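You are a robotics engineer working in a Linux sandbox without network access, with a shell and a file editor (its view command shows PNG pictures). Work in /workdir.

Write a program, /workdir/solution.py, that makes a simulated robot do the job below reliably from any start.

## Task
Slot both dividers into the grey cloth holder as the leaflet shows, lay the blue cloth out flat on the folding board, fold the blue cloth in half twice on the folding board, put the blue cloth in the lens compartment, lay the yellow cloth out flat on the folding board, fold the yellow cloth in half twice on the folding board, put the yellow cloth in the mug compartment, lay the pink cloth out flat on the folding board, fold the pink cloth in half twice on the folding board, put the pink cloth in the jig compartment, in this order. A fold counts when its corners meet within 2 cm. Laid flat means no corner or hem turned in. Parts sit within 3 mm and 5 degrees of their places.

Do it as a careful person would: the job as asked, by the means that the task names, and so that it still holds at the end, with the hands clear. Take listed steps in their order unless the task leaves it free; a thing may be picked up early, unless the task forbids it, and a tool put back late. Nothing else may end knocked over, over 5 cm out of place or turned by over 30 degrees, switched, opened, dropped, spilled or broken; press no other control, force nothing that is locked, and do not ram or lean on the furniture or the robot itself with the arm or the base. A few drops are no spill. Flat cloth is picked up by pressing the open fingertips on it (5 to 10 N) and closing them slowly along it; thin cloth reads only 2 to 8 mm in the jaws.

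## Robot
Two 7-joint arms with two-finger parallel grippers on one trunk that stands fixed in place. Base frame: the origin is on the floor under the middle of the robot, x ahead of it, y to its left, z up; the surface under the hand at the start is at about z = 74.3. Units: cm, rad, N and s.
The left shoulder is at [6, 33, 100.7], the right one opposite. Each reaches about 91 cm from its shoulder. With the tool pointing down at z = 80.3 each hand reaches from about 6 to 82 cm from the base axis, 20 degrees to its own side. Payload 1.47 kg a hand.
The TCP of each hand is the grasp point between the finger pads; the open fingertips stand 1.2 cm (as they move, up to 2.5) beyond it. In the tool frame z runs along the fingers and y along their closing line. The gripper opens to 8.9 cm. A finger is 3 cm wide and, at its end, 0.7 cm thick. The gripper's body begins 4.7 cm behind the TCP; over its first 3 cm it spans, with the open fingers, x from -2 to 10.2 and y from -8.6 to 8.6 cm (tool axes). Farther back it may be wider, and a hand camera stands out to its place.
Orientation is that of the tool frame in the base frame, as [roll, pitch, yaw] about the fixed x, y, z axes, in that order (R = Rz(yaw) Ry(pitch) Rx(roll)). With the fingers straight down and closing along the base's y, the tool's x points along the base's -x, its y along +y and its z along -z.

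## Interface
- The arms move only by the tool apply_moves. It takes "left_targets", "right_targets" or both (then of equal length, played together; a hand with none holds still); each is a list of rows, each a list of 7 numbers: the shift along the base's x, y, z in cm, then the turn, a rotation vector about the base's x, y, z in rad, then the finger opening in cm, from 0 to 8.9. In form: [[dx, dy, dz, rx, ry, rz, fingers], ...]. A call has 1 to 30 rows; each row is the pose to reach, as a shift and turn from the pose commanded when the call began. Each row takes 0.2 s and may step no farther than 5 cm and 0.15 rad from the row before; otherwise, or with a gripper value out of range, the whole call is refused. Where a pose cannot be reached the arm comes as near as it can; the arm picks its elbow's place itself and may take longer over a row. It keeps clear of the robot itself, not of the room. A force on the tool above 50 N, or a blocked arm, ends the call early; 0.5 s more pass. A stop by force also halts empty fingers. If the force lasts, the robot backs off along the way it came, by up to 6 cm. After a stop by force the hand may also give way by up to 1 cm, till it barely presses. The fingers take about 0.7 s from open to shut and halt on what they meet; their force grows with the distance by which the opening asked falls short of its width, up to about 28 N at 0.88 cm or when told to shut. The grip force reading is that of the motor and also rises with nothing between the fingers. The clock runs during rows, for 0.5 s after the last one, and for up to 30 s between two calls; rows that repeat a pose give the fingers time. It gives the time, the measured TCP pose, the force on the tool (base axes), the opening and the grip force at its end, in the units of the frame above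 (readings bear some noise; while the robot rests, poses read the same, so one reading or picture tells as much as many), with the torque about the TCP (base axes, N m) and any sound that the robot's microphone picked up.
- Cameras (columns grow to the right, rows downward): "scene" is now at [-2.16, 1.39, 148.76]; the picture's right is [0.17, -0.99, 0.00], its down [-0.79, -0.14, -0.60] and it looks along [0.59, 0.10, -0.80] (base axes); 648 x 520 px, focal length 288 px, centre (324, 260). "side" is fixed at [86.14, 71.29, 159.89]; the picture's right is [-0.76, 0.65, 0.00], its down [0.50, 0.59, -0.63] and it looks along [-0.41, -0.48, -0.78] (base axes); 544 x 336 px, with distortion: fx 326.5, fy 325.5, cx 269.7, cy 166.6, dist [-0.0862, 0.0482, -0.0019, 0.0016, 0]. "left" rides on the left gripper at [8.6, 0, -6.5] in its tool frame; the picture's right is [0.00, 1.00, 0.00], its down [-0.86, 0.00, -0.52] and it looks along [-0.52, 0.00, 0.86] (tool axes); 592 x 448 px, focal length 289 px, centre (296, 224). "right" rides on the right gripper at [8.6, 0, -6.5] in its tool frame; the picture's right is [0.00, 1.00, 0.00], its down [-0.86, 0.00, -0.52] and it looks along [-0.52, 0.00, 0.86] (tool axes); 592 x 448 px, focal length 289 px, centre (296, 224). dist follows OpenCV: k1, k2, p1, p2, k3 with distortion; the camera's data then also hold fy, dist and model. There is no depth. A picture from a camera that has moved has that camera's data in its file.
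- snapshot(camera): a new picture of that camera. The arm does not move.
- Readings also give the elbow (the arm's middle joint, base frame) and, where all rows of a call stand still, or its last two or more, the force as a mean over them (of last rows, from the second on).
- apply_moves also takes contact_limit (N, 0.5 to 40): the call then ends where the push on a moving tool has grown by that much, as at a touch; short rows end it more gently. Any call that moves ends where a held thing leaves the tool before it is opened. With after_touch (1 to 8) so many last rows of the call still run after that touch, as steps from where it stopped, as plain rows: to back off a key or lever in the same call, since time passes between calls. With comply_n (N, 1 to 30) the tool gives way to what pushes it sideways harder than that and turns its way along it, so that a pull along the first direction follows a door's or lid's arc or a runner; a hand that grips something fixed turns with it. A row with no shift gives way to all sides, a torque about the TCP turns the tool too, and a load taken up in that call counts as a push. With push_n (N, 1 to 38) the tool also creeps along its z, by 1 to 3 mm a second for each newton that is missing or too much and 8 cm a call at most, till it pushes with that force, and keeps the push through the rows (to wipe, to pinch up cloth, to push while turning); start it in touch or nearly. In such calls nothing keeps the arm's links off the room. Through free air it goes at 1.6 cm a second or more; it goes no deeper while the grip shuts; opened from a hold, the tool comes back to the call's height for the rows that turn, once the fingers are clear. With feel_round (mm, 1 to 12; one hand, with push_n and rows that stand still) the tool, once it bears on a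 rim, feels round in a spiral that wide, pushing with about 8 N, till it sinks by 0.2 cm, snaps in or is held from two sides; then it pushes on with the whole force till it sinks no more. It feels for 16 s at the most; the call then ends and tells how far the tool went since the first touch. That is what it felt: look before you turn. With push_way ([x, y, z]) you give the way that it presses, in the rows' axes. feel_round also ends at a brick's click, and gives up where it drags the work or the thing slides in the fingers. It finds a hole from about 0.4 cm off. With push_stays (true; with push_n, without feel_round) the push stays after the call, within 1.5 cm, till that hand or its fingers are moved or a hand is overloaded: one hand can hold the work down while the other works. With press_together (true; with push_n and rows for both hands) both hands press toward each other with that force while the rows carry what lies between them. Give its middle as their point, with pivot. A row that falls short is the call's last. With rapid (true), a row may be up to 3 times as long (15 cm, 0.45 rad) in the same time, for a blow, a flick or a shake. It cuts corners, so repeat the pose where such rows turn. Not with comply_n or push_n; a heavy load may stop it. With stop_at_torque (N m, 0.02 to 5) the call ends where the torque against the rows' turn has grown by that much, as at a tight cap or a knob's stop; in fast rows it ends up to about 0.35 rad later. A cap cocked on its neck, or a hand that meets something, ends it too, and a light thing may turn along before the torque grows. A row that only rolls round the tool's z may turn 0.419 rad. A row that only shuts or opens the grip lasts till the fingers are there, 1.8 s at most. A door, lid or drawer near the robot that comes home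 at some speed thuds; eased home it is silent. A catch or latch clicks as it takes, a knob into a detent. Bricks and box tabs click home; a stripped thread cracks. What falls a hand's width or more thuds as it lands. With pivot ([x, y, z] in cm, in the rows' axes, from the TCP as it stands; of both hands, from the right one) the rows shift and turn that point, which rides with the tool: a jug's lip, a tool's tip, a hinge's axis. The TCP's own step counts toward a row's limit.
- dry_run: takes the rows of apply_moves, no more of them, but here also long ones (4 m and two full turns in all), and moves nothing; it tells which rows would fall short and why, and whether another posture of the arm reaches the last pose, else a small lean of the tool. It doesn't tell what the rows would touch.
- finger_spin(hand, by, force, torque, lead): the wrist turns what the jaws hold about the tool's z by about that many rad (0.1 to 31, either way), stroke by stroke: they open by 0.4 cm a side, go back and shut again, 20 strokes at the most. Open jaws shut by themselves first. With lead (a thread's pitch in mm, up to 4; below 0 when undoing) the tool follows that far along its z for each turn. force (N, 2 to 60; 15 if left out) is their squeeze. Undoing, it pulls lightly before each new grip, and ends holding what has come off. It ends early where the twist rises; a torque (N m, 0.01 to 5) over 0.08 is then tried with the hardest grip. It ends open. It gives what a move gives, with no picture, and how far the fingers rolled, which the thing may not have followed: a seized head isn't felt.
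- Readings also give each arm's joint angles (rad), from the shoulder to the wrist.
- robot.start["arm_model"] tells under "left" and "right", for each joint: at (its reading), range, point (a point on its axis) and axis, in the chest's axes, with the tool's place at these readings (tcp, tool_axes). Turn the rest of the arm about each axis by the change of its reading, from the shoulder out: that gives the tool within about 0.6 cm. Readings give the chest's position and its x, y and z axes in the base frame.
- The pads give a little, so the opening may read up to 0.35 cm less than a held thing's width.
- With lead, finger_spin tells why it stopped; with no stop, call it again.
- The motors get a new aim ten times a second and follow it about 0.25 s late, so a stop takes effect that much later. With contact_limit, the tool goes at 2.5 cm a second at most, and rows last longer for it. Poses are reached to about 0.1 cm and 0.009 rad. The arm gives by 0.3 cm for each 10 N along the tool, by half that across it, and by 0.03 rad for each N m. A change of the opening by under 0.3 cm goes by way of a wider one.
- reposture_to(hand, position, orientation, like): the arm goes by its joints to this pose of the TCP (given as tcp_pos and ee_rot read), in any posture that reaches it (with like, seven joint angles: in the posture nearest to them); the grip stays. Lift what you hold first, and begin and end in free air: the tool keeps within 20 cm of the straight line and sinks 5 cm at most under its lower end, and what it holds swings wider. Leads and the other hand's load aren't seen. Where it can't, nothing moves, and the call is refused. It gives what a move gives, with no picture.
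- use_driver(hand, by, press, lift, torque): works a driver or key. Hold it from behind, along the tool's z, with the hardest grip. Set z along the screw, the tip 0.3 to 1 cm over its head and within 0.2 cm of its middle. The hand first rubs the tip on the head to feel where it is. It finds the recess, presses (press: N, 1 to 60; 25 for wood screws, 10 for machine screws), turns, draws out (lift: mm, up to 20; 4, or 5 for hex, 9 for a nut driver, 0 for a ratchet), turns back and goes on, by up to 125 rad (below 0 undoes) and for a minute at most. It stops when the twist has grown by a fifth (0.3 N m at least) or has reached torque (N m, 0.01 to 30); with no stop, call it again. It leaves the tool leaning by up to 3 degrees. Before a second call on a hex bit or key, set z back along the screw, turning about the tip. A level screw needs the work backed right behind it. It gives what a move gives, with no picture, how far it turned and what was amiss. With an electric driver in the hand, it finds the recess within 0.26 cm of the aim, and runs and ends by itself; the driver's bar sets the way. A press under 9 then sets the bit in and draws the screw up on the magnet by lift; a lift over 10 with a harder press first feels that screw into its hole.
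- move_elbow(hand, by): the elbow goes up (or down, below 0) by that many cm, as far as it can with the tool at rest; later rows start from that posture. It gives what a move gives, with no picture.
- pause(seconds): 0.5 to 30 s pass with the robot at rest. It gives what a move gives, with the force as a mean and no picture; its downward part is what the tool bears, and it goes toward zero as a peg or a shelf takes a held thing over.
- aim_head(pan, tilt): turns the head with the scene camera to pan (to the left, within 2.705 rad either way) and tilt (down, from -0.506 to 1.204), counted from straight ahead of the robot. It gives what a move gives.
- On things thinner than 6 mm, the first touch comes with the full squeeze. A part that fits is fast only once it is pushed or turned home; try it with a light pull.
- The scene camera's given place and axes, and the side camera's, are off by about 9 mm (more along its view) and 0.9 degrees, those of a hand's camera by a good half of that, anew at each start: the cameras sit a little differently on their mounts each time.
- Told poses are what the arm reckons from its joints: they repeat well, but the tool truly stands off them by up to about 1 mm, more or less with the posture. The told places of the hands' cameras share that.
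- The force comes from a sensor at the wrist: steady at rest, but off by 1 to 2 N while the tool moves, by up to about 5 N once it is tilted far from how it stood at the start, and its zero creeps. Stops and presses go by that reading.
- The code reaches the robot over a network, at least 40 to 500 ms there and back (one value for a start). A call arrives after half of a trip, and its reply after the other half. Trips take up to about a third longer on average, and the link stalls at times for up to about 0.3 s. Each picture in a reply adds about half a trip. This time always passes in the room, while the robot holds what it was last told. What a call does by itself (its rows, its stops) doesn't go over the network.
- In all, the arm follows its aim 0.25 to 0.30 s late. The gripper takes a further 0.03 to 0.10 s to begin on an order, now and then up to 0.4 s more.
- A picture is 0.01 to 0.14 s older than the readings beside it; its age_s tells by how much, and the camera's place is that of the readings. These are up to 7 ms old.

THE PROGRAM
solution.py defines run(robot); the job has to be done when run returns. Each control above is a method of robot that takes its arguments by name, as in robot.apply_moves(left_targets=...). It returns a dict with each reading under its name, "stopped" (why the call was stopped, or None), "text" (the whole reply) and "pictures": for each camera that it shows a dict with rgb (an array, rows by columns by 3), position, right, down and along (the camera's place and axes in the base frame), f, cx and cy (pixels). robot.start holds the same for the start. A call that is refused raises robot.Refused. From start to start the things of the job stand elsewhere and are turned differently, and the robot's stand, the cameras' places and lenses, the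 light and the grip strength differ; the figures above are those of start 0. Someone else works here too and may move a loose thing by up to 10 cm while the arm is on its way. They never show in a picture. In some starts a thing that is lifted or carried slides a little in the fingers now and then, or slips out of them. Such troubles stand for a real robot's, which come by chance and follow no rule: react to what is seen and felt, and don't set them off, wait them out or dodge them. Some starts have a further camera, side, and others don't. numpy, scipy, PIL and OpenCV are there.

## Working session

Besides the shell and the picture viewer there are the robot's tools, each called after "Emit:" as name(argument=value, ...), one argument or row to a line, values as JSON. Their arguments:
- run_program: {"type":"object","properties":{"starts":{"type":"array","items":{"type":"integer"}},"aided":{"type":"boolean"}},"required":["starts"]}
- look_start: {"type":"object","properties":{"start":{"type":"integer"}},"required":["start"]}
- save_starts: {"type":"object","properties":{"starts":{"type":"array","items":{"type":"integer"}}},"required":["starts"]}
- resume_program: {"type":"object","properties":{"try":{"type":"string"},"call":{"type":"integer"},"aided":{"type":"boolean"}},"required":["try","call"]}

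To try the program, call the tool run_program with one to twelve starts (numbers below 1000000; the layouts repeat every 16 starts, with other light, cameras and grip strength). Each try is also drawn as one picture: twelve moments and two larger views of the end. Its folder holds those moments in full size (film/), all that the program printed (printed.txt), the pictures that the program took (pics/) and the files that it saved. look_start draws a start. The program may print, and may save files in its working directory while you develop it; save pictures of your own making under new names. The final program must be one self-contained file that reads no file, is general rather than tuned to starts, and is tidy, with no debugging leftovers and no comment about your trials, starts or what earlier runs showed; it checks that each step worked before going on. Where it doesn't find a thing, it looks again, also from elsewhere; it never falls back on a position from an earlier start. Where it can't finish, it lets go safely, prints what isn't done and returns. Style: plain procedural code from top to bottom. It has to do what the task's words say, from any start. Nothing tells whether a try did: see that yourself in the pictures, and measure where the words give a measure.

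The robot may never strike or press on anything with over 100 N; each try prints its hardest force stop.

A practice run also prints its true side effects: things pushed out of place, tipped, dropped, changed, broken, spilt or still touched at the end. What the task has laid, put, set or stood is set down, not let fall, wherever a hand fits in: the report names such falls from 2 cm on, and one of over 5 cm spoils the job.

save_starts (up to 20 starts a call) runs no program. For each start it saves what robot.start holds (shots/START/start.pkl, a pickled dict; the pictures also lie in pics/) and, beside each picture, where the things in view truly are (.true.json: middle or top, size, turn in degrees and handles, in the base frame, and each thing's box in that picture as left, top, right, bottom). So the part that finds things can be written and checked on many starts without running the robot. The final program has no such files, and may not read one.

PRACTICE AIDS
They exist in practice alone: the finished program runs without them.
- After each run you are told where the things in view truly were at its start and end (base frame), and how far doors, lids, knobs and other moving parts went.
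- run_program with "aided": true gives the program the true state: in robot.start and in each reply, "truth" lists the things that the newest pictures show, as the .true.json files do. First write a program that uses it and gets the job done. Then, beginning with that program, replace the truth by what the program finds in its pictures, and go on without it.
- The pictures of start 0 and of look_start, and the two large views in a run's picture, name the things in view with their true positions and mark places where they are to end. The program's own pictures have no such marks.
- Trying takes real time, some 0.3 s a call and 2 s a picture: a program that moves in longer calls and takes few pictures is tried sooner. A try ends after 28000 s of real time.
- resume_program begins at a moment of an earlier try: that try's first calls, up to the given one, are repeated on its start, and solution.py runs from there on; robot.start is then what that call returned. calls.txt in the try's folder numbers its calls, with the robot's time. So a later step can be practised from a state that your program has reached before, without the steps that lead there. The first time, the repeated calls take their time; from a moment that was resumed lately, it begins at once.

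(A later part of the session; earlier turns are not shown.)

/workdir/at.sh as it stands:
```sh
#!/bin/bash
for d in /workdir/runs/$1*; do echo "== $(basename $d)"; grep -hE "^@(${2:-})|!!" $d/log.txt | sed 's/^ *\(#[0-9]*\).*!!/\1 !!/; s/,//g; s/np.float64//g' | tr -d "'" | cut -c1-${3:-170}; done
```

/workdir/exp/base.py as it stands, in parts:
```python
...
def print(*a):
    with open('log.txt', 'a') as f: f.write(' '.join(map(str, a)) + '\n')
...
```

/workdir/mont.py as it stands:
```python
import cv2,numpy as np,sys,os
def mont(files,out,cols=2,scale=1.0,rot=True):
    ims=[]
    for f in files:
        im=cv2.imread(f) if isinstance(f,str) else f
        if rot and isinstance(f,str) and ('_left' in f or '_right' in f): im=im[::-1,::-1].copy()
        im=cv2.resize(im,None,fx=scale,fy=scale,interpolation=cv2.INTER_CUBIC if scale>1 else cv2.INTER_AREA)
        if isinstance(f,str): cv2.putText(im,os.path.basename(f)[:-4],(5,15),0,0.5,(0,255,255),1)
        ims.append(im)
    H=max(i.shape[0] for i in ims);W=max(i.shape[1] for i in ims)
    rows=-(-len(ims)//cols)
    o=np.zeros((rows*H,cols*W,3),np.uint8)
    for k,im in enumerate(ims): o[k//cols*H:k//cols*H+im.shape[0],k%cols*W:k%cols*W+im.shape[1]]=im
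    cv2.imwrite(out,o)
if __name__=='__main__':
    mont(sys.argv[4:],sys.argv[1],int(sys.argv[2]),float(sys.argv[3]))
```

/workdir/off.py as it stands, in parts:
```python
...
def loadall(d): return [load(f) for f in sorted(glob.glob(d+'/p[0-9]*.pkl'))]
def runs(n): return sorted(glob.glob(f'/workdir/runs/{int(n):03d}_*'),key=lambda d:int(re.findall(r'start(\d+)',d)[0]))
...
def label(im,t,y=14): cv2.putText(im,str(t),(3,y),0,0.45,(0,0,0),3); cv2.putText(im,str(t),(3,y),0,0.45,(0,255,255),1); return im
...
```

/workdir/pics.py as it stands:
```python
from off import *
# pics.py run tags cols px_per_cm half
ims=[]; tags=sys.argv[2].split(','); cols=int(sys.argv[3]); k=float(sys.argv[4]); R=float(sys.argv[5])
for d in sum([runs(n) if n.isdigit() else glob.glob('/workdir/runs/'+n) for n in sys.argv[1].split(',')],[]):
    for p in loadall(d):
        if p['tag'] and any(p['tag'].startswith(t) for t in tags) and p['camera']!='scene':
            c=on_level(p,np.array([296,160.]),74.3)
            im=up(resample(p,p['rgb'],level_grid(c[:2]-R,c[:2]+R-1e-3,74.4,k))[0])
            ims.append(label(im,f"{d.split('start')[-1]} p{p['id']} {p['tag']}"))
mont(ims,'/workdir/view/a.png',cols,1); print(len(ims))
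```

Emit:
run_program(
  starts=[1,3,5,6,7,8,9,11],
  aided=true,
)

```text
start 1: the program ran to its end; ended at 123 s after 55 calls; force stops 0; side effects: none; picture: runs/015_start1/film.png
truly, at the start (base frame, cm): green divider middle [69.0, -1.5, 76.6], turned -90.0 degrees; orange divider middle [77.2, 0.7, 76.2], turned -89.0 degrees; blue cloth middle [42.3, 26.6, 75.4], its own corners [[49.4, 18.3, 74.1], [53.6, 33.0, 77.0], [33.2, 36.2, 74.1], [31.7, 15.2, 74.2]], 53% lying open; folding board top [50.0, -1.5, 74.3], turned 90.0 degrees; lens compartment top [43.9, -29.9, 74.4], turned 90.0 degrees; yellow cloth middle [54.8, 28.6, 75.5], its own corners [[49.1, 19.6, 74.1], [58.7, 19.6, 74.1], [60.0, 35.8, 74.1], [49.7, 34.2, 74.1]], 31% lying open; mug compartment top [43.9, -47.1, 74.4], turned 90.0 degrees; pink cloth middle [73.4, 33.4, 74.1], its own corners [[85.0, 18.2, 74.1], [88.5, 44.0, 74.2], [62.5, 47.7, 74.1], [59.8, 22.5, 76.7]], 100% lying open; jig compartment top [61.1, -29.9, 74.4], turned 90.0 degrees
truly, at the end (base frame, cm): green divider middle [69.0, -1.5, 76.6], turned -90.0 degrees; orange divider middle [77.2, 0.7, 76.2], turned -89.0 degrees; blue cloth middle [56.2, -3.2, 74.6], its own corners [[60.8, -16.8, 74.8], [62.8, 8.7, 74.4], [63.1, 8.4, 75.7], [62.5, -15.2, 74.7]], 53% lying open; folding board top [50.0, -1.5, 74.3], turned 90.0 degrees; lens compartment top [43.9, -29.9, 74.4], turned 90.0 degrees; yellow cloth middle [54.9, 28.4, 75.4], its own corners [[52.4, 18.6, 74.3], [59.4, 19.5, 74.1], [60.0, 35.8, 74.1], [49.5, 34.1, 74.1]], 32% lying open; mug compartment top [43.9, -47.1, 74.4], turned 90.0 degrees; pink cloth middle [73.4, 33.4, 74.1], its own corners [[85.0, 18.2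, 74.1], [88.5, 44.0, 74.2], [62.5, 47.7, 74.1], [59.8, 22.5, 76.6]], 100% lying open; jig compartment top [61.1, -29.9, 74.4], turned 90.0 degrees; leaflet middle [90.1, -2.8, 87.3], turned -87.0 degrees

start 3: the program ran to its end; ended at 123 s after 55 calls; force stops 0; side effects: none; picture: runs/015_start3/film.png
truly, at the start (base frame, cm): green divider middle [69.0, 13.5, 76.6], turned -90.0 degrees; orange divider middle [73.0, 13.5, 76.6], turned -90.0 degrees; blue cloth middle [42.8, 45.9, 75.4], its own corners [[47.7, 38.7, 76.7], [53.7, 54.8, 75.2], [37.6, 56.3, 75.1], [38.0, 34.4, 74.3]], 50% lying open; folding board top [50.0, 13.5, 74.3], turned 90.0 degrees; lens compartment top [43.9, -14.9, 74.4], turned 90.0 degrees; yellow cloth middle [54.8, 43.5, 75.5], its own corners [[49.6, 34.4, 74.1], [58.7, 34.6, 74.1], [60.0, 50.8, 74.1], [49.6, 49.2, 74.1]], 31% lying open; mug compartment top [43.9, -32.1, 74.4], turned 90.0 degrees; pink cloth middle [70.2, 43.5, 75.2], its own corners [[80.6, 34.5, 74.7], [76.8, 54.3, 74.1], [62.3, 52.9, 74.1], [60.2, 34.3, 74.1]], 51% lying open; jig compartment top [61.1, -14.9, 74.4], turned 90.0 degrees
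truly, at the end (base frame, cm): green divider middle [69.0, 13.5, 76.6], turned -90.0 degrees; orange divider middle [73.0, 13.5, 76.6], turned -90.0 degrees; blue cloth middle [55.6, 9.1, 74.6], its own corners [[59.4, -4.2, 74.4], [60.8, 21.5, 74.4], [63.1, 21.4, 75.3], [61.9, -2.8, 74.2]], 56% lying open; folding board top [50.0, 13.5, 74.3], turned 90.0 degrees; lens compartment top [43.9, -14.9, 74.4], turned 90.0 degrees; yellow cloth middle [55.0, 42.9, 75.4], its own corners [[54.0, 33.0, 74.1], [59.5, 34.4, 74.1], [60.0, 50.9, 74.1], [48.5, 47.0, 74.2]], 31% lying open; mug compartment top [43.9, -32.1, 74.4], turned 90.0 degrees; pink cloth middle [70.2, 43.5, 75.2], its own corners [[80.6, 34.5, 74.7], [76.8, 54.3, 74.1], [62.3, 52.9, 74.1], [60.2, 34.3, 74.1]], 51% lying open; jig compartment top [61.1, -14.9, 74.4], turned 90.0 degrees; leaflet middle [88.7, 12.5, 87.3], turned -96.0 degrees

start 5: the program ran to its end; ended at 135 s after 57 calls; force stops 1, the hardest at 55 N; side effects: none; picture: runs/015_start5/film.png
truly, at the start (base frame, cm): green divider middle [64.0, 3.5, 76.6], turned -90.0 degrees; orange divider middle [68.0, 3.5, 76.6], turned -90.0 degrees; blue cloth middle [35.7, 30.3, 75.4], its own corners [[42.7, 25.4, 74.1], [43.9, 39.5, 76.7], [27.9, 39.1, 74.1], [29.2, 20.8, 74.1]], 44% lying open; folding board top [45.0, 3.5, 74.3], turned 90.0 degrees; lens compartment top [38.9, -24.9, 74.4], turned 90.0 degrees; yellow cloth middle [49.8, 33.5, 75.5], its own corners [[44.1, 24.5, 74.1], [53.7, 24.6, 74.1], [55.0, 40.8, 74.1], [44.6, 39.2, 74.1]], 31% lying open; mug compartment top [38.9, -42.1, 74.4], turned 90.0 degrees; pink cloth middle [65.0, 32.4, 75.5], its own corners [[60.4, 24.2,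 74.1], [67.0, 21.6, 74.2], [68.9, 42.7, 74.3], [59.6, 39.9, 74.1]], 32% lying open; jig compartment top [56.1, -24.9, 74.4], turned 90.0 degrees; leaflet middle [82.9, -2.6, 87.3], turned -90.0 degrees
truly, at the end (base frame, cm): green divider middle [64.0, 3.5, 76.6], turned -90.0 degrees; orange divider middle [68.0, 3.5, 76.6], turned -90.0 degrees; blue cloth middle [51.3, 8.3, 75.1], its own corners [[55.5, 12.1, 75.3], [56.7, 14.9, 74.6], [57.5, 14.9, 76.3], [52.2, 9.0, 75.1]], 27% lying open; folding board top [45.0, 3.5, 74.3], turned 90.0 degrees; lens compartment top [38.9, -24.9, 74.4], turned 90.0 degrees; yellow cloth middle [49.9, 33.5, 75.5], its own corners [[46.8, 23.9, 74.3], [53.9, 24.5, 74.1], [55.0, 40.8, 74.1], [44.6, 39.1, 74.1]], 31% lying open; mug compartment top [38.9, -42.1, 74.4], turned 90.0 degrees; pink cloth middle [65.0, 32.4, 75.5], its own corners [[60.4, 24.2, 74.1], [67.0, 21.6, 74.2], [68.9, 42.7, 74.3], [59.6, 39.9, 74.1]], 32% lying open; jig compartment top [56.1, -24.9, 74.4], turned 90.0 degrees; leaflet middle [82.9, -2.6, 87.3], turned -90.0 degrees

start 6: the program ran to its end; ended at 121 s after 56 calls; force stops 0; side effects: none; picture: runs/015_start6/film.png
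truly, at the start (base frame, cm): green divider middle [69.0, 3.5, 76.6], turned -90.0 degrees; orange divider middle [73.0, 3.5, 76.6], turned -90.0 degrees; blue cloth middle [42.0, 37.3, 75.3], its own corners [[48.7, 29.5, 74.1], [53.2, 46.7, 74.4], [34.3, 47.0, 76.3], [33.0, 29.3, 74.4]], 50% lying open; folding board top [50.0, 3.5, 74.3], turned 90.0 degrees; lens compartment top [43.9, -24.9, 74.4], turned 90.0 degrees; yellow cloth middle [54.8, 33.5, 75.5], its own corners [[49.1, 24.5, 74.1], [58.7, 24.6, 74.1], [60.0, 40.8, 74.1], [49.6, 39.2, 74.1]], 31% lying open; mug compartment top [43.9, -42.1, 74.4], turned 90.0 degrees; pink cloth middle [73.8, 37.6, 75.2], its own corners [[82.4, 28.5, 74.1], [82.2, 48.0, 74.1], [66.2, 46.8, 74.1], [63.6, 29.1, 74.1]], 50% lying open; jig compartment top [61.1, -24.9, 74.4], turned 90.0 degrees
truly, at the end (base frame, cm): green divider middle [69.0, 3.5, 76.6], turned -90.0 degrees; orange divider middle [73.0, 3.5, 76.6], turned -90.0 degrees; blue cloth middle [55.4, -11.3, 76.3], its own corners [[57.9, -12.0, 74.5], [57.2, -5.3, 74.5], [55.2, -10.1, 74.4], [50.3, -11.2, 78.0]], 24% lying open; folding board top [50.0, 3.5, 74.3], turned 90.0 degrees; lens compartment top [43.9, -24.9, 74.4], turned 90.0 degrees; yellow cloth middle [56.4, 32.2, 75.4], its own corners [[57.4, 21.5, 74.1], [62.4, 24.7, 74.1], [59.2, 42.1, 74.1], [49.0, 33.9, 74.3]], 34% lying open; mug compartment top [43.9, -42.1, 74.4], turned 90.0 degrees; pink cloth middle [73.8, 37.6, 75.2], its own corners [[82.4, 28.5, 74.1], [82.2, 48.0, 74.1], [66.2, 46.8, 74.1], [63.8, 29.0, 74.1]], 50% lying open; jig compartment top [61.1, -24.9, 74.4], turned 90.0 degrees

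start 7: the program ran to its end; ended at 124 s after 55 calls; force stops 1, the hardest at 50 N; side effects: none; picture: runs/015_start7/film.png
truly, at the start (base frame, cm): green divider middle [64.0, -1.5, 76.6], turned -90.0 degrees; orange divider middle [68.0, -1.5, 76.6], turned -90.0 degrees; blue cloth middle [37.6, 30.0, 75.6], its own corners [[44.1, 23.2, 76.3], [49.0, 38.5, 75.2], [30.2, 40.3, 75.3], [28.9, 19.4, 74.8]], 44% lying open; folding board top [45.0, -1.5, 74.3], turned 90.0 degrees; lens compartment top [38.9, -29.9, 74.4], turned 90.0 degrees; yellow cloth middle [49.8, 28.5, 75.5], its own corners [[44.1, 19.5, 74.1], [53.7, 19.6, 74.1], [55.0, 35.8, 74.1], [44.6, 34.2, 74.1]], 31% lying open; mug compartment top [38.9, -47.1, 74.4], turned 90.0 degrees; pink cloth middle [67.1, 31.9, 75.2], its own corners [[75.2, 23.7, 74.6], [74.8, 41.8, 74.1], [57.6, 40.5, 74.1], [57.9, 22.5, 74.1]], 47% lying open; jig compartment top [56.1, -29.9, 74.4], turned 90.0 degrees
truly, at the end (base frame, cm): green divider middle [64.6, -1.7, 77.3], turned -93.0 degrees; orange divider middle [68.0, -1.5, 76.6], turned -90.0 degrees; blue cloth middle [53.7, 2.0, 75.2], its own corners [[61.9, -3.7, 74.1], [58.4, 9.3, 74.5], [60.2, 9.3, 75.6], [55.4, 1.3, 76.3]], 34% lying open; folding board top [45.0, -1.5, 74.3], turned 90.0 degrees; lens compartment top [38.9, -29.9, 74.4], turned 90.0 degrees; yellow cloth middle [50.0, 28.4, 75.5], its own corners [[49.4, 19.3, 74.1], [54.2, 19.3, 74.1], [55.0, 36.1, 74.1], [44.1, 33.6, 74.1]], 31% lying open; mug compartment top [38.9, -47.1, 74.4], turned 90.0 degrees; pink cloth middle [67.1, 31.9, 75.2], its own corners [[75.2, 23.7, 74.6], [74.8, 41.8, 74.1], [57.6, 40.5, 74.1], [57.9, 22.5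, 74.1]], 47% lying open; jig compartment top [56.1, -29.9, 74.4], turned 90.0 degrees; leaflet middle [81.4, 4.9, 87.3], turned -89.0 degrees

start 8: the program ran to its end; ended at 113 s after 55 calls; force stops 4, the hardest at 60 N; side effects: none; picture: runs/015_start8/film.png
truly, at the start (base frame, cm): green divider middle [64.0, 3.5, 76.6], turned -90.0 degrees; orange divider middle [68.0, 3.5, 76.6], turned -90.0 degrees; blue cloth middle [39.4, 35.0, 75.8], its own corners [[47.2, 26.9, 74.3], [49.6, 44.0, 75.1], [32.3, 44.8, 76.7], [32.8, 24.0, 74.2]], 47% lying open; folding board top [45.0, 3.5, 74.3], turned 90.0 degrees; lens compartment top [38.9, -24.9, 74.4], turned 90.0 degrees; yellow cloth middle [49.8, 33.5, 75.5], its own corners [[44.5, 24.3, 74.1], [53.7, 24.6, 74.1], [55.0, 40.8, 74.1], [44.6, 39.2, 74.1]], 31% lying open; mug compartment top [38.9, -42.1, 74.4], turned 90.0 degrees; pink cloth middle [65.4, 33.6, 75.3], its own corners [[74.3, 23.5, 74.1], [73.8, 44.3, 74.1], [57.9, 42.8, 74.1], [55.9, 25.4, 74.1]], 50% lying open; jig compartment top [56.1, -24.9, 74.4], turned 90.0 degrees; leaflet middle [81.6, -9.6, 87.3], turned -92.0 degrees
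truly, at the end (base frame, cm): green divider middle [64.0, 3.5, 76.6], turned -90.0 degrees; orange divider middle [68.0, 3.5, 76.6], turned -90.0 degrees; blue cloth middle [49.8, -7.0, 75.3], its own corners [[57.6, -16.1, 74.1], [58.7, 0.4, 75.2], [55.4, -7.7, 74.4], [35.8, -8.7, 74.4]], 46% lying open; folding board top [45.0, 3.5, 74.3], turned 90.0 degrees; lens compartment top [38.9, -24.9, 74.4], turned 90.0 degrees; yellow cloth middle [49.9, 33.3, 75.4], its own corners [[47.6, 23.6, 74.1], [54.2, 23.9, 74.1], [55.0, 40.8, 74.1], [44.2, 38.7, 74.1]], 32% lying open; mug compartment top [38.9, -42.1, 74.4], turned 90.0 degrees; pink cloth middle [65.4, 33.6, 75.3], its own corners [[74.3, 23.5, 74.1], [73.8, 44.3, 74.1], [57.9, 42.8, 74.1], [55.9, 25.4, 74.1]], 50% lying open; jig compartment top [56.1, -24.9, 74.4], turned 90.0 degrees; leaflet middle [81.6, -9.6, 87.3], turned -92.0 degrees

start 9: the program ran to its end; ended at 140 s after 57 calls; force stops 2, the hardest at 67 N; side effects: none; picture: runs/015_start9/film.png
truly, at the start (base frame, cm): green divider middle [64.0, 3.5, 76.6], turned -90.0 degrees; orange divider middle [68.0, 3.5, 76.6], turned -90.0 degrees; blue cloth middle [37.0, 34.0, 75.4], its own corners [[42.7, 26.3, 76.0], [48.2, 42.3, 74.6], [28.1, 43.3, 74.1], [29.0, 24.6, 74.4]], 47% lying open; folding board top [45.0, 3.5, 74.3], turned 90.0 degrees; lens compartment top [38.9, -24.9, 74.4], turned 90.0 degrees; yellow cloth middle [49.8, 33.5, 75.5], its own corners [[44.1, 24.5, 74.1], [53.7, 24.6, 74.1], [55.0, 40.8, 74.1], [44.6, 39.2, 74.1]], 31% lying open; mug compartment top [38.9, -42.1, 74.4], turned 90.0 degrees; pink cloth middle [64.9, 33.7, 75.3], its own corners [[73.5, 23.5, 74.1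], [72.8, 44.4, 74.1], [57.1, 43.0, 74.1], [55.4, 26.9, 74.1]], 49% lying open; jig compartment top [56.1, -24.9, 74.4], turned 90.0 degrees; leaflet middle [80.6, -7.5, 87.3], turned -93.0 degrees
truly, at the end (base frame, cm): green divider middle [64.2, 3.5, 76.7], turned -90.0 degrees; orange divider middle [68.0, 3.5, 76.6], turned -90.0 degrees; blue cloth middle [52.3, 11.5, 75.1], its own corners [[56.1, 15.4, 75.2], [60.3, 16.5, 74.4], [59.9, 17.9, 75.8], [52.8, 11.7, 74.6]], 29% lying open; folding board top [45.0, 3.5, 74.3], turned 90.0 degrees; lens compartment top [38.9, -24.9, 74.4], turned 90.0 degrees; yellow cloth middle [50.2, 33.3, 75.5], its own corners [[50.5, 23.8, 74.4], [54.2, 24.4, 74.1], [55.0, 40.8, 74.1], [44.0, 38.5, 74.1]], 29% lying open; mug compartment top [38.9, -42.1, 74.4], turned 90.0 degrees; pink cloth middle [64.9, 33.7, 75.3], its own corners [[73.5, 23.5, 74.1], [72.9, 44.4, 74.1], [57.2, 43.0, 74.1], [55.6, 26.9, 74.1]], 49% lying open; jig compartment top [56.1, -24.9, 74.4], turned 90.0 degrees; leaflet middle [80.6, -7.5, 87.3], turned -93.0 degrees

start 11: the program ran to its end; ended at 110 s after 55 calls; force stops 1, the hardest at 50 N; side effects: none; picture: runs/015_start11/film.png
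truly, at the start (base frame, cm): green divider middle [64.0, 3.5, 76.6], turned -90.0 degrees; orange divider middle [68.0, 3.5, 76.6], turned -90.0 degrees; blue cloth middle [36.4, 34.9, 75.3], its own corners [[41.1, 26.5, 74.4], [48.0, 43.2, 74.9], [29.7, 45.4, 76.1], [30.5, 22.5, 74.1]], 52% lying open; folding board top [45.0, 3.5, 74.3], turned 90.0 degrees; lens compartment top [38.9, -24.9, 74.4], turned 90.0 degrees; yellow cloth middle [49.8, 33.5, 75.5], its own corners [[44.3, 24.4, 74.1], [53.7, 24.6, 74.1], [55.0, 40.8, 74.1], [44.6, 39.2, 74.1]], 31% lying open; mug compartment top [38.9, -42.1, 74.4], turned 90.0 degrees; pink cloth middle [66.9, 37.7, 75.2], its own corners [[75.6, 28.6, 74.1], [74.6, 48.1, 74.1], [59.5, 46.9, 74.1], [56.8, 28.6, 74.1]], 50% lying open; jig compartment top [56.1, -24.9, 74.4], turned 90.0 degrees
truly, at the end (base frame, cm): green divider middle [64.0, 3.5, 76.6], turned -90.0 degrees; orange divider middle [68.0, 3.5, 76.6], turned -90.0 degrees; blue cloth middle [53.7, 31.9, 76.5], its own corners [[52.7, 23.3, 74.1], [61.9, 34.3, 76.9], [39.9, 30.7, 74.1], [58.9, 34.6, 76.8]], 32% lying open; folding board top [45.0, 3.5, 74.3], turned 90.0 degrees; lens compartment top [38.9, -24.9, 74.4], turned 90.0 degrees; yellow cloth middle [50.1, 35.3, 75.2], its own corners [[46.4, 26.7, 74.5], [51.4, 25.6, 74.1], [55.9, 42.0, 74.1], [45.2, 41.0, 74.2]], 31% lying open; mug compartment top [38.9, -42.1, 74.4], turned 90.0 degrees; pink cloth middle [66.9, 37.6, 75.1], its own corners [[75.9, 28.6, 74.1], [74.6, 48.1, 74.1], [59.5, 47.0, 74.1], [56.8, 28.4, 74.1]], 51% lying open; jig compartment top [56.1, -24.9, 74.4], turned 90.0 degrees; leaflet middle [83.2, 7.7, 87.3], turned -88.0 degrees
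```

```bash
cd /workdir && ./at.sh 015 '' 150
```

```text
== 015_start1
@cwd /workdir/runs/015_start1
@V 2.5 4 0.06 0 open
@pinch [(left 0.2 (74.14))]
@dragged [[7.8 2.9 0.1] [0.6 21.4 -0.2] [-22.1 9.7 -1.4] [-11.1 -11.5 0.4]] 0.96 top 2.0
@pinch [(left 0.23 (74.12)) (right 0.2 (74.44))]
@laid [[11.3 -14.8 0.4] [12.5 10.9 0.1] [-12.9 11.6 0.9] [-13.7 -12.7 0.1]] 0.98 top 1.1
@pinch [(left 0.23 (74.43)) (right 0.2 (74.44))]
@held1 [[10.7 -15.0 0.3] [12.7 10.9 0.1] [10.6 10.6 1.9] [9.7 -12.3 2.8]] 0.48 top 2.8
@fold1 [[10.8 -15.0 0.1] [12.7 10.9 0.1] [13.0 10.6 1.4] [12.4 -13.1 0.4]] 0.53 top 1.5
@pinch [(right 2.73 (74.39))]
@held2 [[10.8 -15.3 0.5] [12.8 10.2 0.1] [13.1 9.9 1.4] [12.5 -13.7 0.4]] 0.53 top 1.5
@fold2 [[10.8 -15.3 0.5] [12.8 10.2 0.1] [13.1 9.9 1.4] [12.5 -13.7 0.4]] 0.53 top 1.5
== 015_start11
@cwd /workdir/runs/015_start11
@V 2.0 3 0.15 0.4 sweep
@pinch [(left 0.24 (74.14))]
@dragged [[11.3 -4.1 0.1] [3.7 19.4 -0.2] [-20.2 11.3 -0.2] [-11.1 -11.3 0.1]] 0.98 top 1.3
#13 !! stopped in row 5 (left hand): the force on the tool passed its limit at 50 N (the readings are from after the stop); the commanded pose is now 
@pinch [(left 0.68 (74.16)) (right 0.0 (74.45))]
@laid [[0.3 2.6 0.1] [12.8 14.8 0.1] [-12.4 12.3 0.6] [8.6 8.4 1.4]] 0.41 top 3.1
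@pinch [(left 0.0 (74.49)) (right 0.68 (74.98))]
#35 !! right hand out of reach approached as far as the arm can: row 22 (row 22: the arm is stretched; short by 0.7 cm and 0.0 rad)
@held1 [[9.8 18.9 -0.2] [17.8 31.4 2.6] [-3.7 24.6 -0.2] [12.7 29.7 5.0]] 0.28 top 7.1
#37 !! right hand out of reach approached as far as the arm can: row 1 (row 1: the arm is stretched; short by 0.4 cm and 0.0 rad)
#38 !! right hand out of reach approached as far as the arm can: row 1 (row 1: the arm is stretched; short by 0.7 cm and 0.0 rad)
@fold1 [[9.9 18.7 -0.2] [17.1 31.1 2.4] [-3.7 24.9 -0.2] [13.3 30.4 3.0]] 0.32 top 4.8
@pinch [(right 0.04 (74.07))]
#48 !! stopped in row 4 (right hand): the held thing left the tool; the commanded pose is now the measured one
@held2 [[9.9 18.7 -0.2] [16.9 31.0 2.5] [-4.1 25.4 -0.2] [13.2 30.5 2.9]] 0.31 top 4.7
#51 !! right hand out of reach approached as far as the arm can: row 2 (row 2: the arm is stretched; short by 0.7 cm and 0.0 rad)
@fold2 [[7.7 19.8 -0.2] [16.9 30.8 2.6] [-5.1 27.2 -0.2] [13.9 31.1 2.5]] 0.32 top 4.5
== 015_start3
@cwd /workdir/runs/015_start3
@V 2.5 4 0.06 0 sweep
@pinch [(left 0.28 (74.32))]
@dragged [[9.0 -7.7 0.5] [3.7 17.4 0.2] [-21.2 11.1 -0.7] [-12.6 -9.5 0.1]] 0.97 top 1.7
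@pinch [(left 0.8 (74.22)) (right 0.52 (74.59))]
@laid [[8.6 -17.5 0.6] [11.3 8.2 0.2] [-12.7 10.7 0.1] [-15.5 -11.7 0.8]] 0.91 top 1.5
@pinch [(left 0.24 (74.49)) (right 0.68 (74.42))]
@held1 [[8.9 -17.6 0.1] [10.8 8.0 0.2] [10.7 7.9 0.8] [7.7 -15.4 1.9]] 0.44 top 2.0
@fold1 [[9.4 -17.7 0.1] [10.8 8.0 0.1] [13.1 7.9 1.0] [11.9 -16.3 -0.1]] 0.56 top 1.5
@pinch [(right 0.0 (77.19))]
@held2 [[9.4 -17.7 0.1] [10.8 8.0 0.1] [13.1 7.9 1.0] [11.9 -16.3 -0.1]] 0.56 top 1.5
#51 !! right hand out of reach approached as far as the arm can: row 2 (row 2: the arm is stretched; short by 0.8 cm and 0.0 rad)
@fold2 [[9.4 -17.7 0.1] [10.8 8.0 0.1] [13.1 7.9 1.0] [11.9 -16.3 -0.1]] 0.56 top 1.5
== 015_start5
@cwd /workdir/runs/015_start5
@V 2.5 4 0.06 0.6 open
@pinch [(left 0.15 (74.18))]
@dragged [[11.4 -1.4 1.1] [0.5 21.8 -0.2] [-21.9 10.6 -1.5] [-11.5 -10.9 0.4]] 0.99 top 1.3
@pinch [(left 0.33 (74.34)) (right 0.25 (74.43))]
@laid [[11.1 -14.0 0.9] [11.9 11.6 0.6] [-12.9 11.8 1.0] [-13.5 -11.6 0.5]] 0.97 top 1.4
@pinch [(left 0.6 (74.53)) (right 0.33 (74.45))]
@held1 [[10.3 -14.5 0.6] [11.3 11.3 0.2] [11.2 11.0 1.5] [10.0 -11.3 0.7]] 0.45 top 1.7
#38 !! stopped in row 5 (left hand): the force on the tool passed its limit at 55 N (the readings are from after the stop); the commanded pose is now 
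@fold1 [[10.3 -14.6 0.4] [11.6 11.1 0.4] [12.1 10.8 2.1] [10.4 -11.8 1.4]] 0.48 top 2.3
@pinch [(right 1.73 (74.49))]
@held2 [[10.1 8.1 0.8] [11.6 11.0 0.3] [11.9 11.0 2.0] [7.4 4.8 0.8]] 0.27 top 3.2
#51 !! right hand out of reach approached as far as the arm can: row 2 (row 2: the arm is stretched; short by 1.1 cm and 0.0 rad)
@fold2 [[10.5 8.6 1.0] [11.7 11.4 0.3] [12.5 11.4 2.0] [7.2 5.5 0.8]] 0.27 top 3.1
== 015_start6
@cwd /workdir/runs/015_start6
@V 4.3 4 0 0 sweep
@pinch [(left 0.85 (74.3))]
@dragged [[6.2 0.4 0.1] [0.6 17.4 0.2] [-20.9 2.7 -0.2] [-12.2 -12.0 0.3]] 0.82 top 2.5
@pinch [(left 0.0 (74.41)) (right 0.25 (75.32))]
@laid [[9.5 -15.8 0.1] [8.5 -8.1 0.1] [4.7 0.0 0.3] [-10.3 -13.0 0.1]] 0.48 top 4.2
@pinch [(left 0.25 (74.51)) (right 0.33 (74.54))]
#36 !! left hand out of reach approached as far as the arm can: row 17 (row 17: the arm would meet the other arm; short by 0.8 cm and 0.157 rad)
@held1 [[9.6 -15.8 0.6] [8.6 -8.1 0.2] [14.6 -10.1 7.5] [-1.1 -26.0 7.1]] 0.22 top 9.2
#38 !! left hand out of reach approached as far as the arm can: row 5 (row 5: the arm is stretched; short by 0.7 cm and 0.0 rad)
#39 !! left hand out of reach approached as far as the arm can: row 1 (row 1: the arm is stretched; short by 0.6 cm and 0.0 rad)
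@fold1 [[9.5 -15.7 0.1] [8.5 -8.2 0.1] [8.7 -7.7 0.1] [-0.7 -24.4 1.1]] 0.25 top 6.6
@pinch [(right 2.8 (76.86))]
#49 !! stopped in row 9 (right hand): the held thing left the tool; the commanded pose is now the measured one
@held2 [[7.9 -15.5 0.2] [7.2 -8.8 0.2] [5.2 -13.6 0.1] [0.3 -14.7 3.8]] 0.24 top 6.3
@fold2 [[7.9 -15.5 0.2] [7.2 -8.8 0.2] [5.2 -13.6 0.1] [0.3 -14.7 3.7]] 0.24 top 6.3
== 015_start7
@cwd /workdir/runs/015_start7
@V 3.2 4 0.15 0 sweep
@pinch [(left 0.19 (74.15))]
@dragged [[0.1 1.2 0.1] [3.8 19.0 -0.2] [-20.5 10.8 -0.6] [-11.8 -12.6 1.1]] 0.91 top 2.7
#13 !! stopped in row 7 (left hand): the force on the tool passed its limit at 50 N (the readings are from after the stop); the commanded pose is now 
@pinch [(left 0.24 (74.31)) (right 0.24 (74.35))]
@laid [[12.0 -14.0 0.8] [12.8 11.3 0.2] [-12.4 12.0 0.1] [-12.9 -13.2 0.7]] 0.99 top 1.1
@pinch [(left 0.24 (74.45)) (right 0.24 (74.46))]
@held1 [[12.1 -14.7 0.8] [13.1 10.7 0.1] [10.4 11.6 0.7] [10.0 -12.6 1.6]] 0.44 top 2.2
@fold1 [[12.3 -14.8 0.7] [13.4 10.4 0.2] [14.8 10.5 1.3] [14.5 -12.9 0.3]] 0.52 top 1.7
@pinch [(right 0.13 (74.71))]
@held2 [[16.9 -2.1 0.4] [13.4 10.8 0.2] [15.2 10.8 1.3] [9.5 3.1 2.7]] 0.33 top 4.1
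@fold2 [[16.9 -2.2 -0.2] [13.4 10.8 0.2] [15.2 10.8 1.3] [10.4 2.8 2.0]] 0.34 top 3.9
== 015_start8
@cwd /workdir/runs/015_start8
@V 4.3 4 0 0.6 sweep
@pinch [(left 0.25 (74.17))]
@dragged [[6.4 2.7 0.3] [0.3 21.1 0.2] [-22.2 10.0 -2.6] [-12.0 -11.6 0.4]] 0.96 top 2.1
@pinch [(left 0.0 (74.18)) (right 0.25 (74.52))]
@laid [[11.6 -19.6 -0.2] [11.8 -1.6 0.1] [10.2 -10.6 0.1] [-9.2 -12.0 0.1]] 0.45 top 3.8
@pinch [(left 0.19 (75.66)) (right 0.0 (74.7))]
#35 !! stopped in row 6 (right hand): the force on the tool passed its limit at 50 N (the readings are from after the stop); the commanded pose is now
@held1 [[12.6 -19.3 -0.2] [13.6 -3.1 1.2] [10.4 -11.2 0.1] [-9.2 -12.2 0.1]] 0.45 top 4.7
#37 !! stopped in row 6 (right hand): the force on the tool passed its limit at 53 N (the readings are from after the stop); the commanded pose is now
#38 !! stopped in row 5 (right hand): the force on the tool passed its limit at 60 N (the readings are from after the stop); the commanded pose is now
@fold1 [[12.6 -19.6 -0.2] [13.6 -3.1 1.1] [10.4 -11.2 0.1] [-9.2 -12.2 0.1]] 0.45 top 4.2
#44 !! stopped in row 7 (right hand): the force on the tool passed its limit at 50 N (the readings are from after the stop); the commanded pose is now
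@pinch [(right 0.0 (77.24))]
@held2 [[12.6 -19.6 -0.2] [13.7 -3.1 0.9] [10.4 -11.2 0.1] [-9.2 -12.2 0.1]] 0.46 top 4.3
#51 !! right hand out of reach approached as far as the arm can: row 1 (row 1: the arm is stretched; short by 0.8 cm and 0.0 rad)
@fold2 [[12.6 -19.6 -0.2] [13.7 -3.1 0.9] [10.4 -11.2 0.1] [-9.2 -12.2 0.1]] 0.46 top 4.3
== 015_start9
@cwd /workdir/runs/015_start9
@V 3.2 4 0.06 0.4 sweep
@pinch [(left 0.03 (74.24))]
@dragged [[10.1 -8.0 1.2] [2.4 16.2 0.1] [-21.5 8.3 -0.6] [-13.6 -14.9 1.0]] 1.0 top 1.2
@pinch [(left 0.24 (74.17)) (right 0.24 (74.55))]
@laid [[12.1 -14.1 1.1] [13.4 11.3 0.1] [-11.8 12.3 0.1] [-11.5 -12.8 0.6]] 0.99 top 1.5
@pinch [(left 0.24 (74.48)) (right 0.27 (74.5))]
@held1 [[11.9 -14.5 0.9] [13.0 11.3 0.1] [11.0 12.3 0.8] [11.5 -12.0 1.5]] 0.45 top 2.4
#37 !! stopped in row 6 (right hand): the force on the tool passed its limit at 56 N (the readings are from after the stop); the commanded pose is now
#38 !! stopped in row 3 (right hand): the force on the tool passed its limit at 67 N (the readings are from after the stop); the commanded pose is now
@fold1 [[11.8 -14.4 0.9] [15.2 11.0 0.1] [14.1 12.4 1.4] [11.9 -12.0 1.7]] 0.5 top 2.1
@pinch [(right 0.71 (74.6))]
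@held2 [[11.1 9.9 0.7] [15.3 11.1 0.1] [14.5 12.4 1.5] [8.9 4.9 0.3]] 0.27 top 3.5
#51 !! right hand out of reach approached as far as the arm can: row 1 (row 1: the arm is stretched; short by 0.5 cm and 0.0 rad)
@fold2 [[11.1 11.9 0.9] [15.3 13.0 0.1] [14.9 14.4 1.5] [7.8 8.2 0.3]] 0.29 top 3.2
```

```bash
cd /workdir && python3 pics.py 15 dragged,laid,fold 8 5 20
```

```text
32
```

View /workdir/view/a.png

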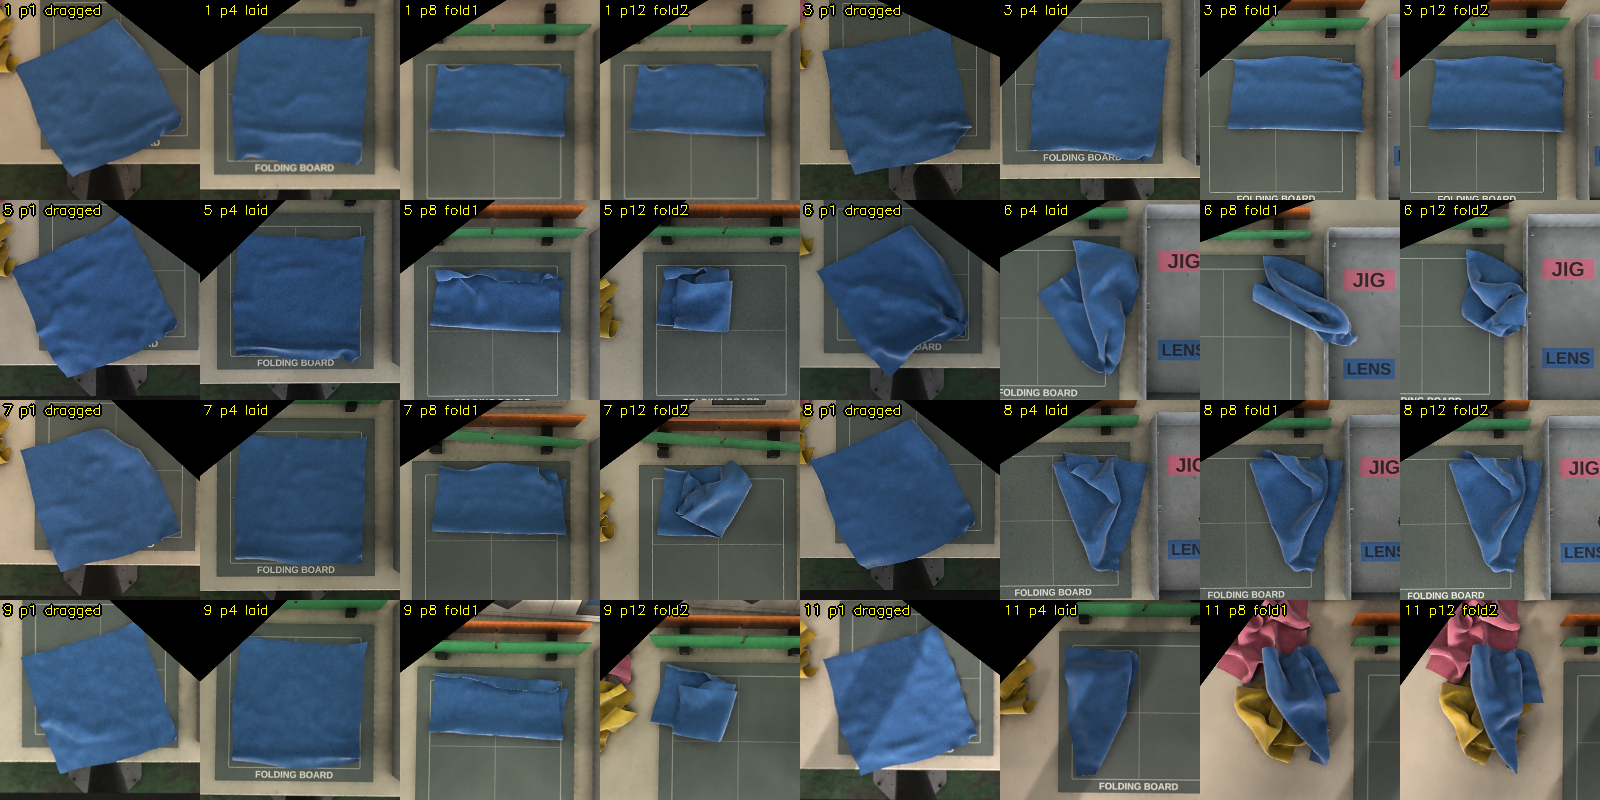

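```bash
cd /workdir && cat > zoom.py <<'EOF'
from off import *
# zoom.py dirs tags cols scale
ims=[]; tags=sys.argv[2].split(','); cols=int(sys.argv[3]); k=float(sys.argv[4])
for d in sum([runs(n) if n.isdigit() else glob.glob('/workdir/runs/'+n) for n in sys.argv[1].split(',')],[]):
    for p in loadall(d):
        if p['tag'] and p['tag'][:2]=='z ' and any(p['tag'][2:].startswith(t) for t in tags) and p['camera']!='scene':
            im=cv2.resize(p['rgb'][200:390,186:406,::-1],None,fx=k,fy=k,interpolation=cv2.INTER_CUBIC)
            im=np.clip(255*(im/255.)**0.7,0,255).astype(np.uint8)
            ims.append(label(im,f"{d.split('start')[-1]} p{p['id']} {p['tag'][2:]}"))
mont(ims,'/workdir/view/b.png',cols,1); print(len(ims))
EOF
python3 zoom.py 015_start1,015_start5,015_start7,015_start9 '' 8 0.95
```

```text
32
```

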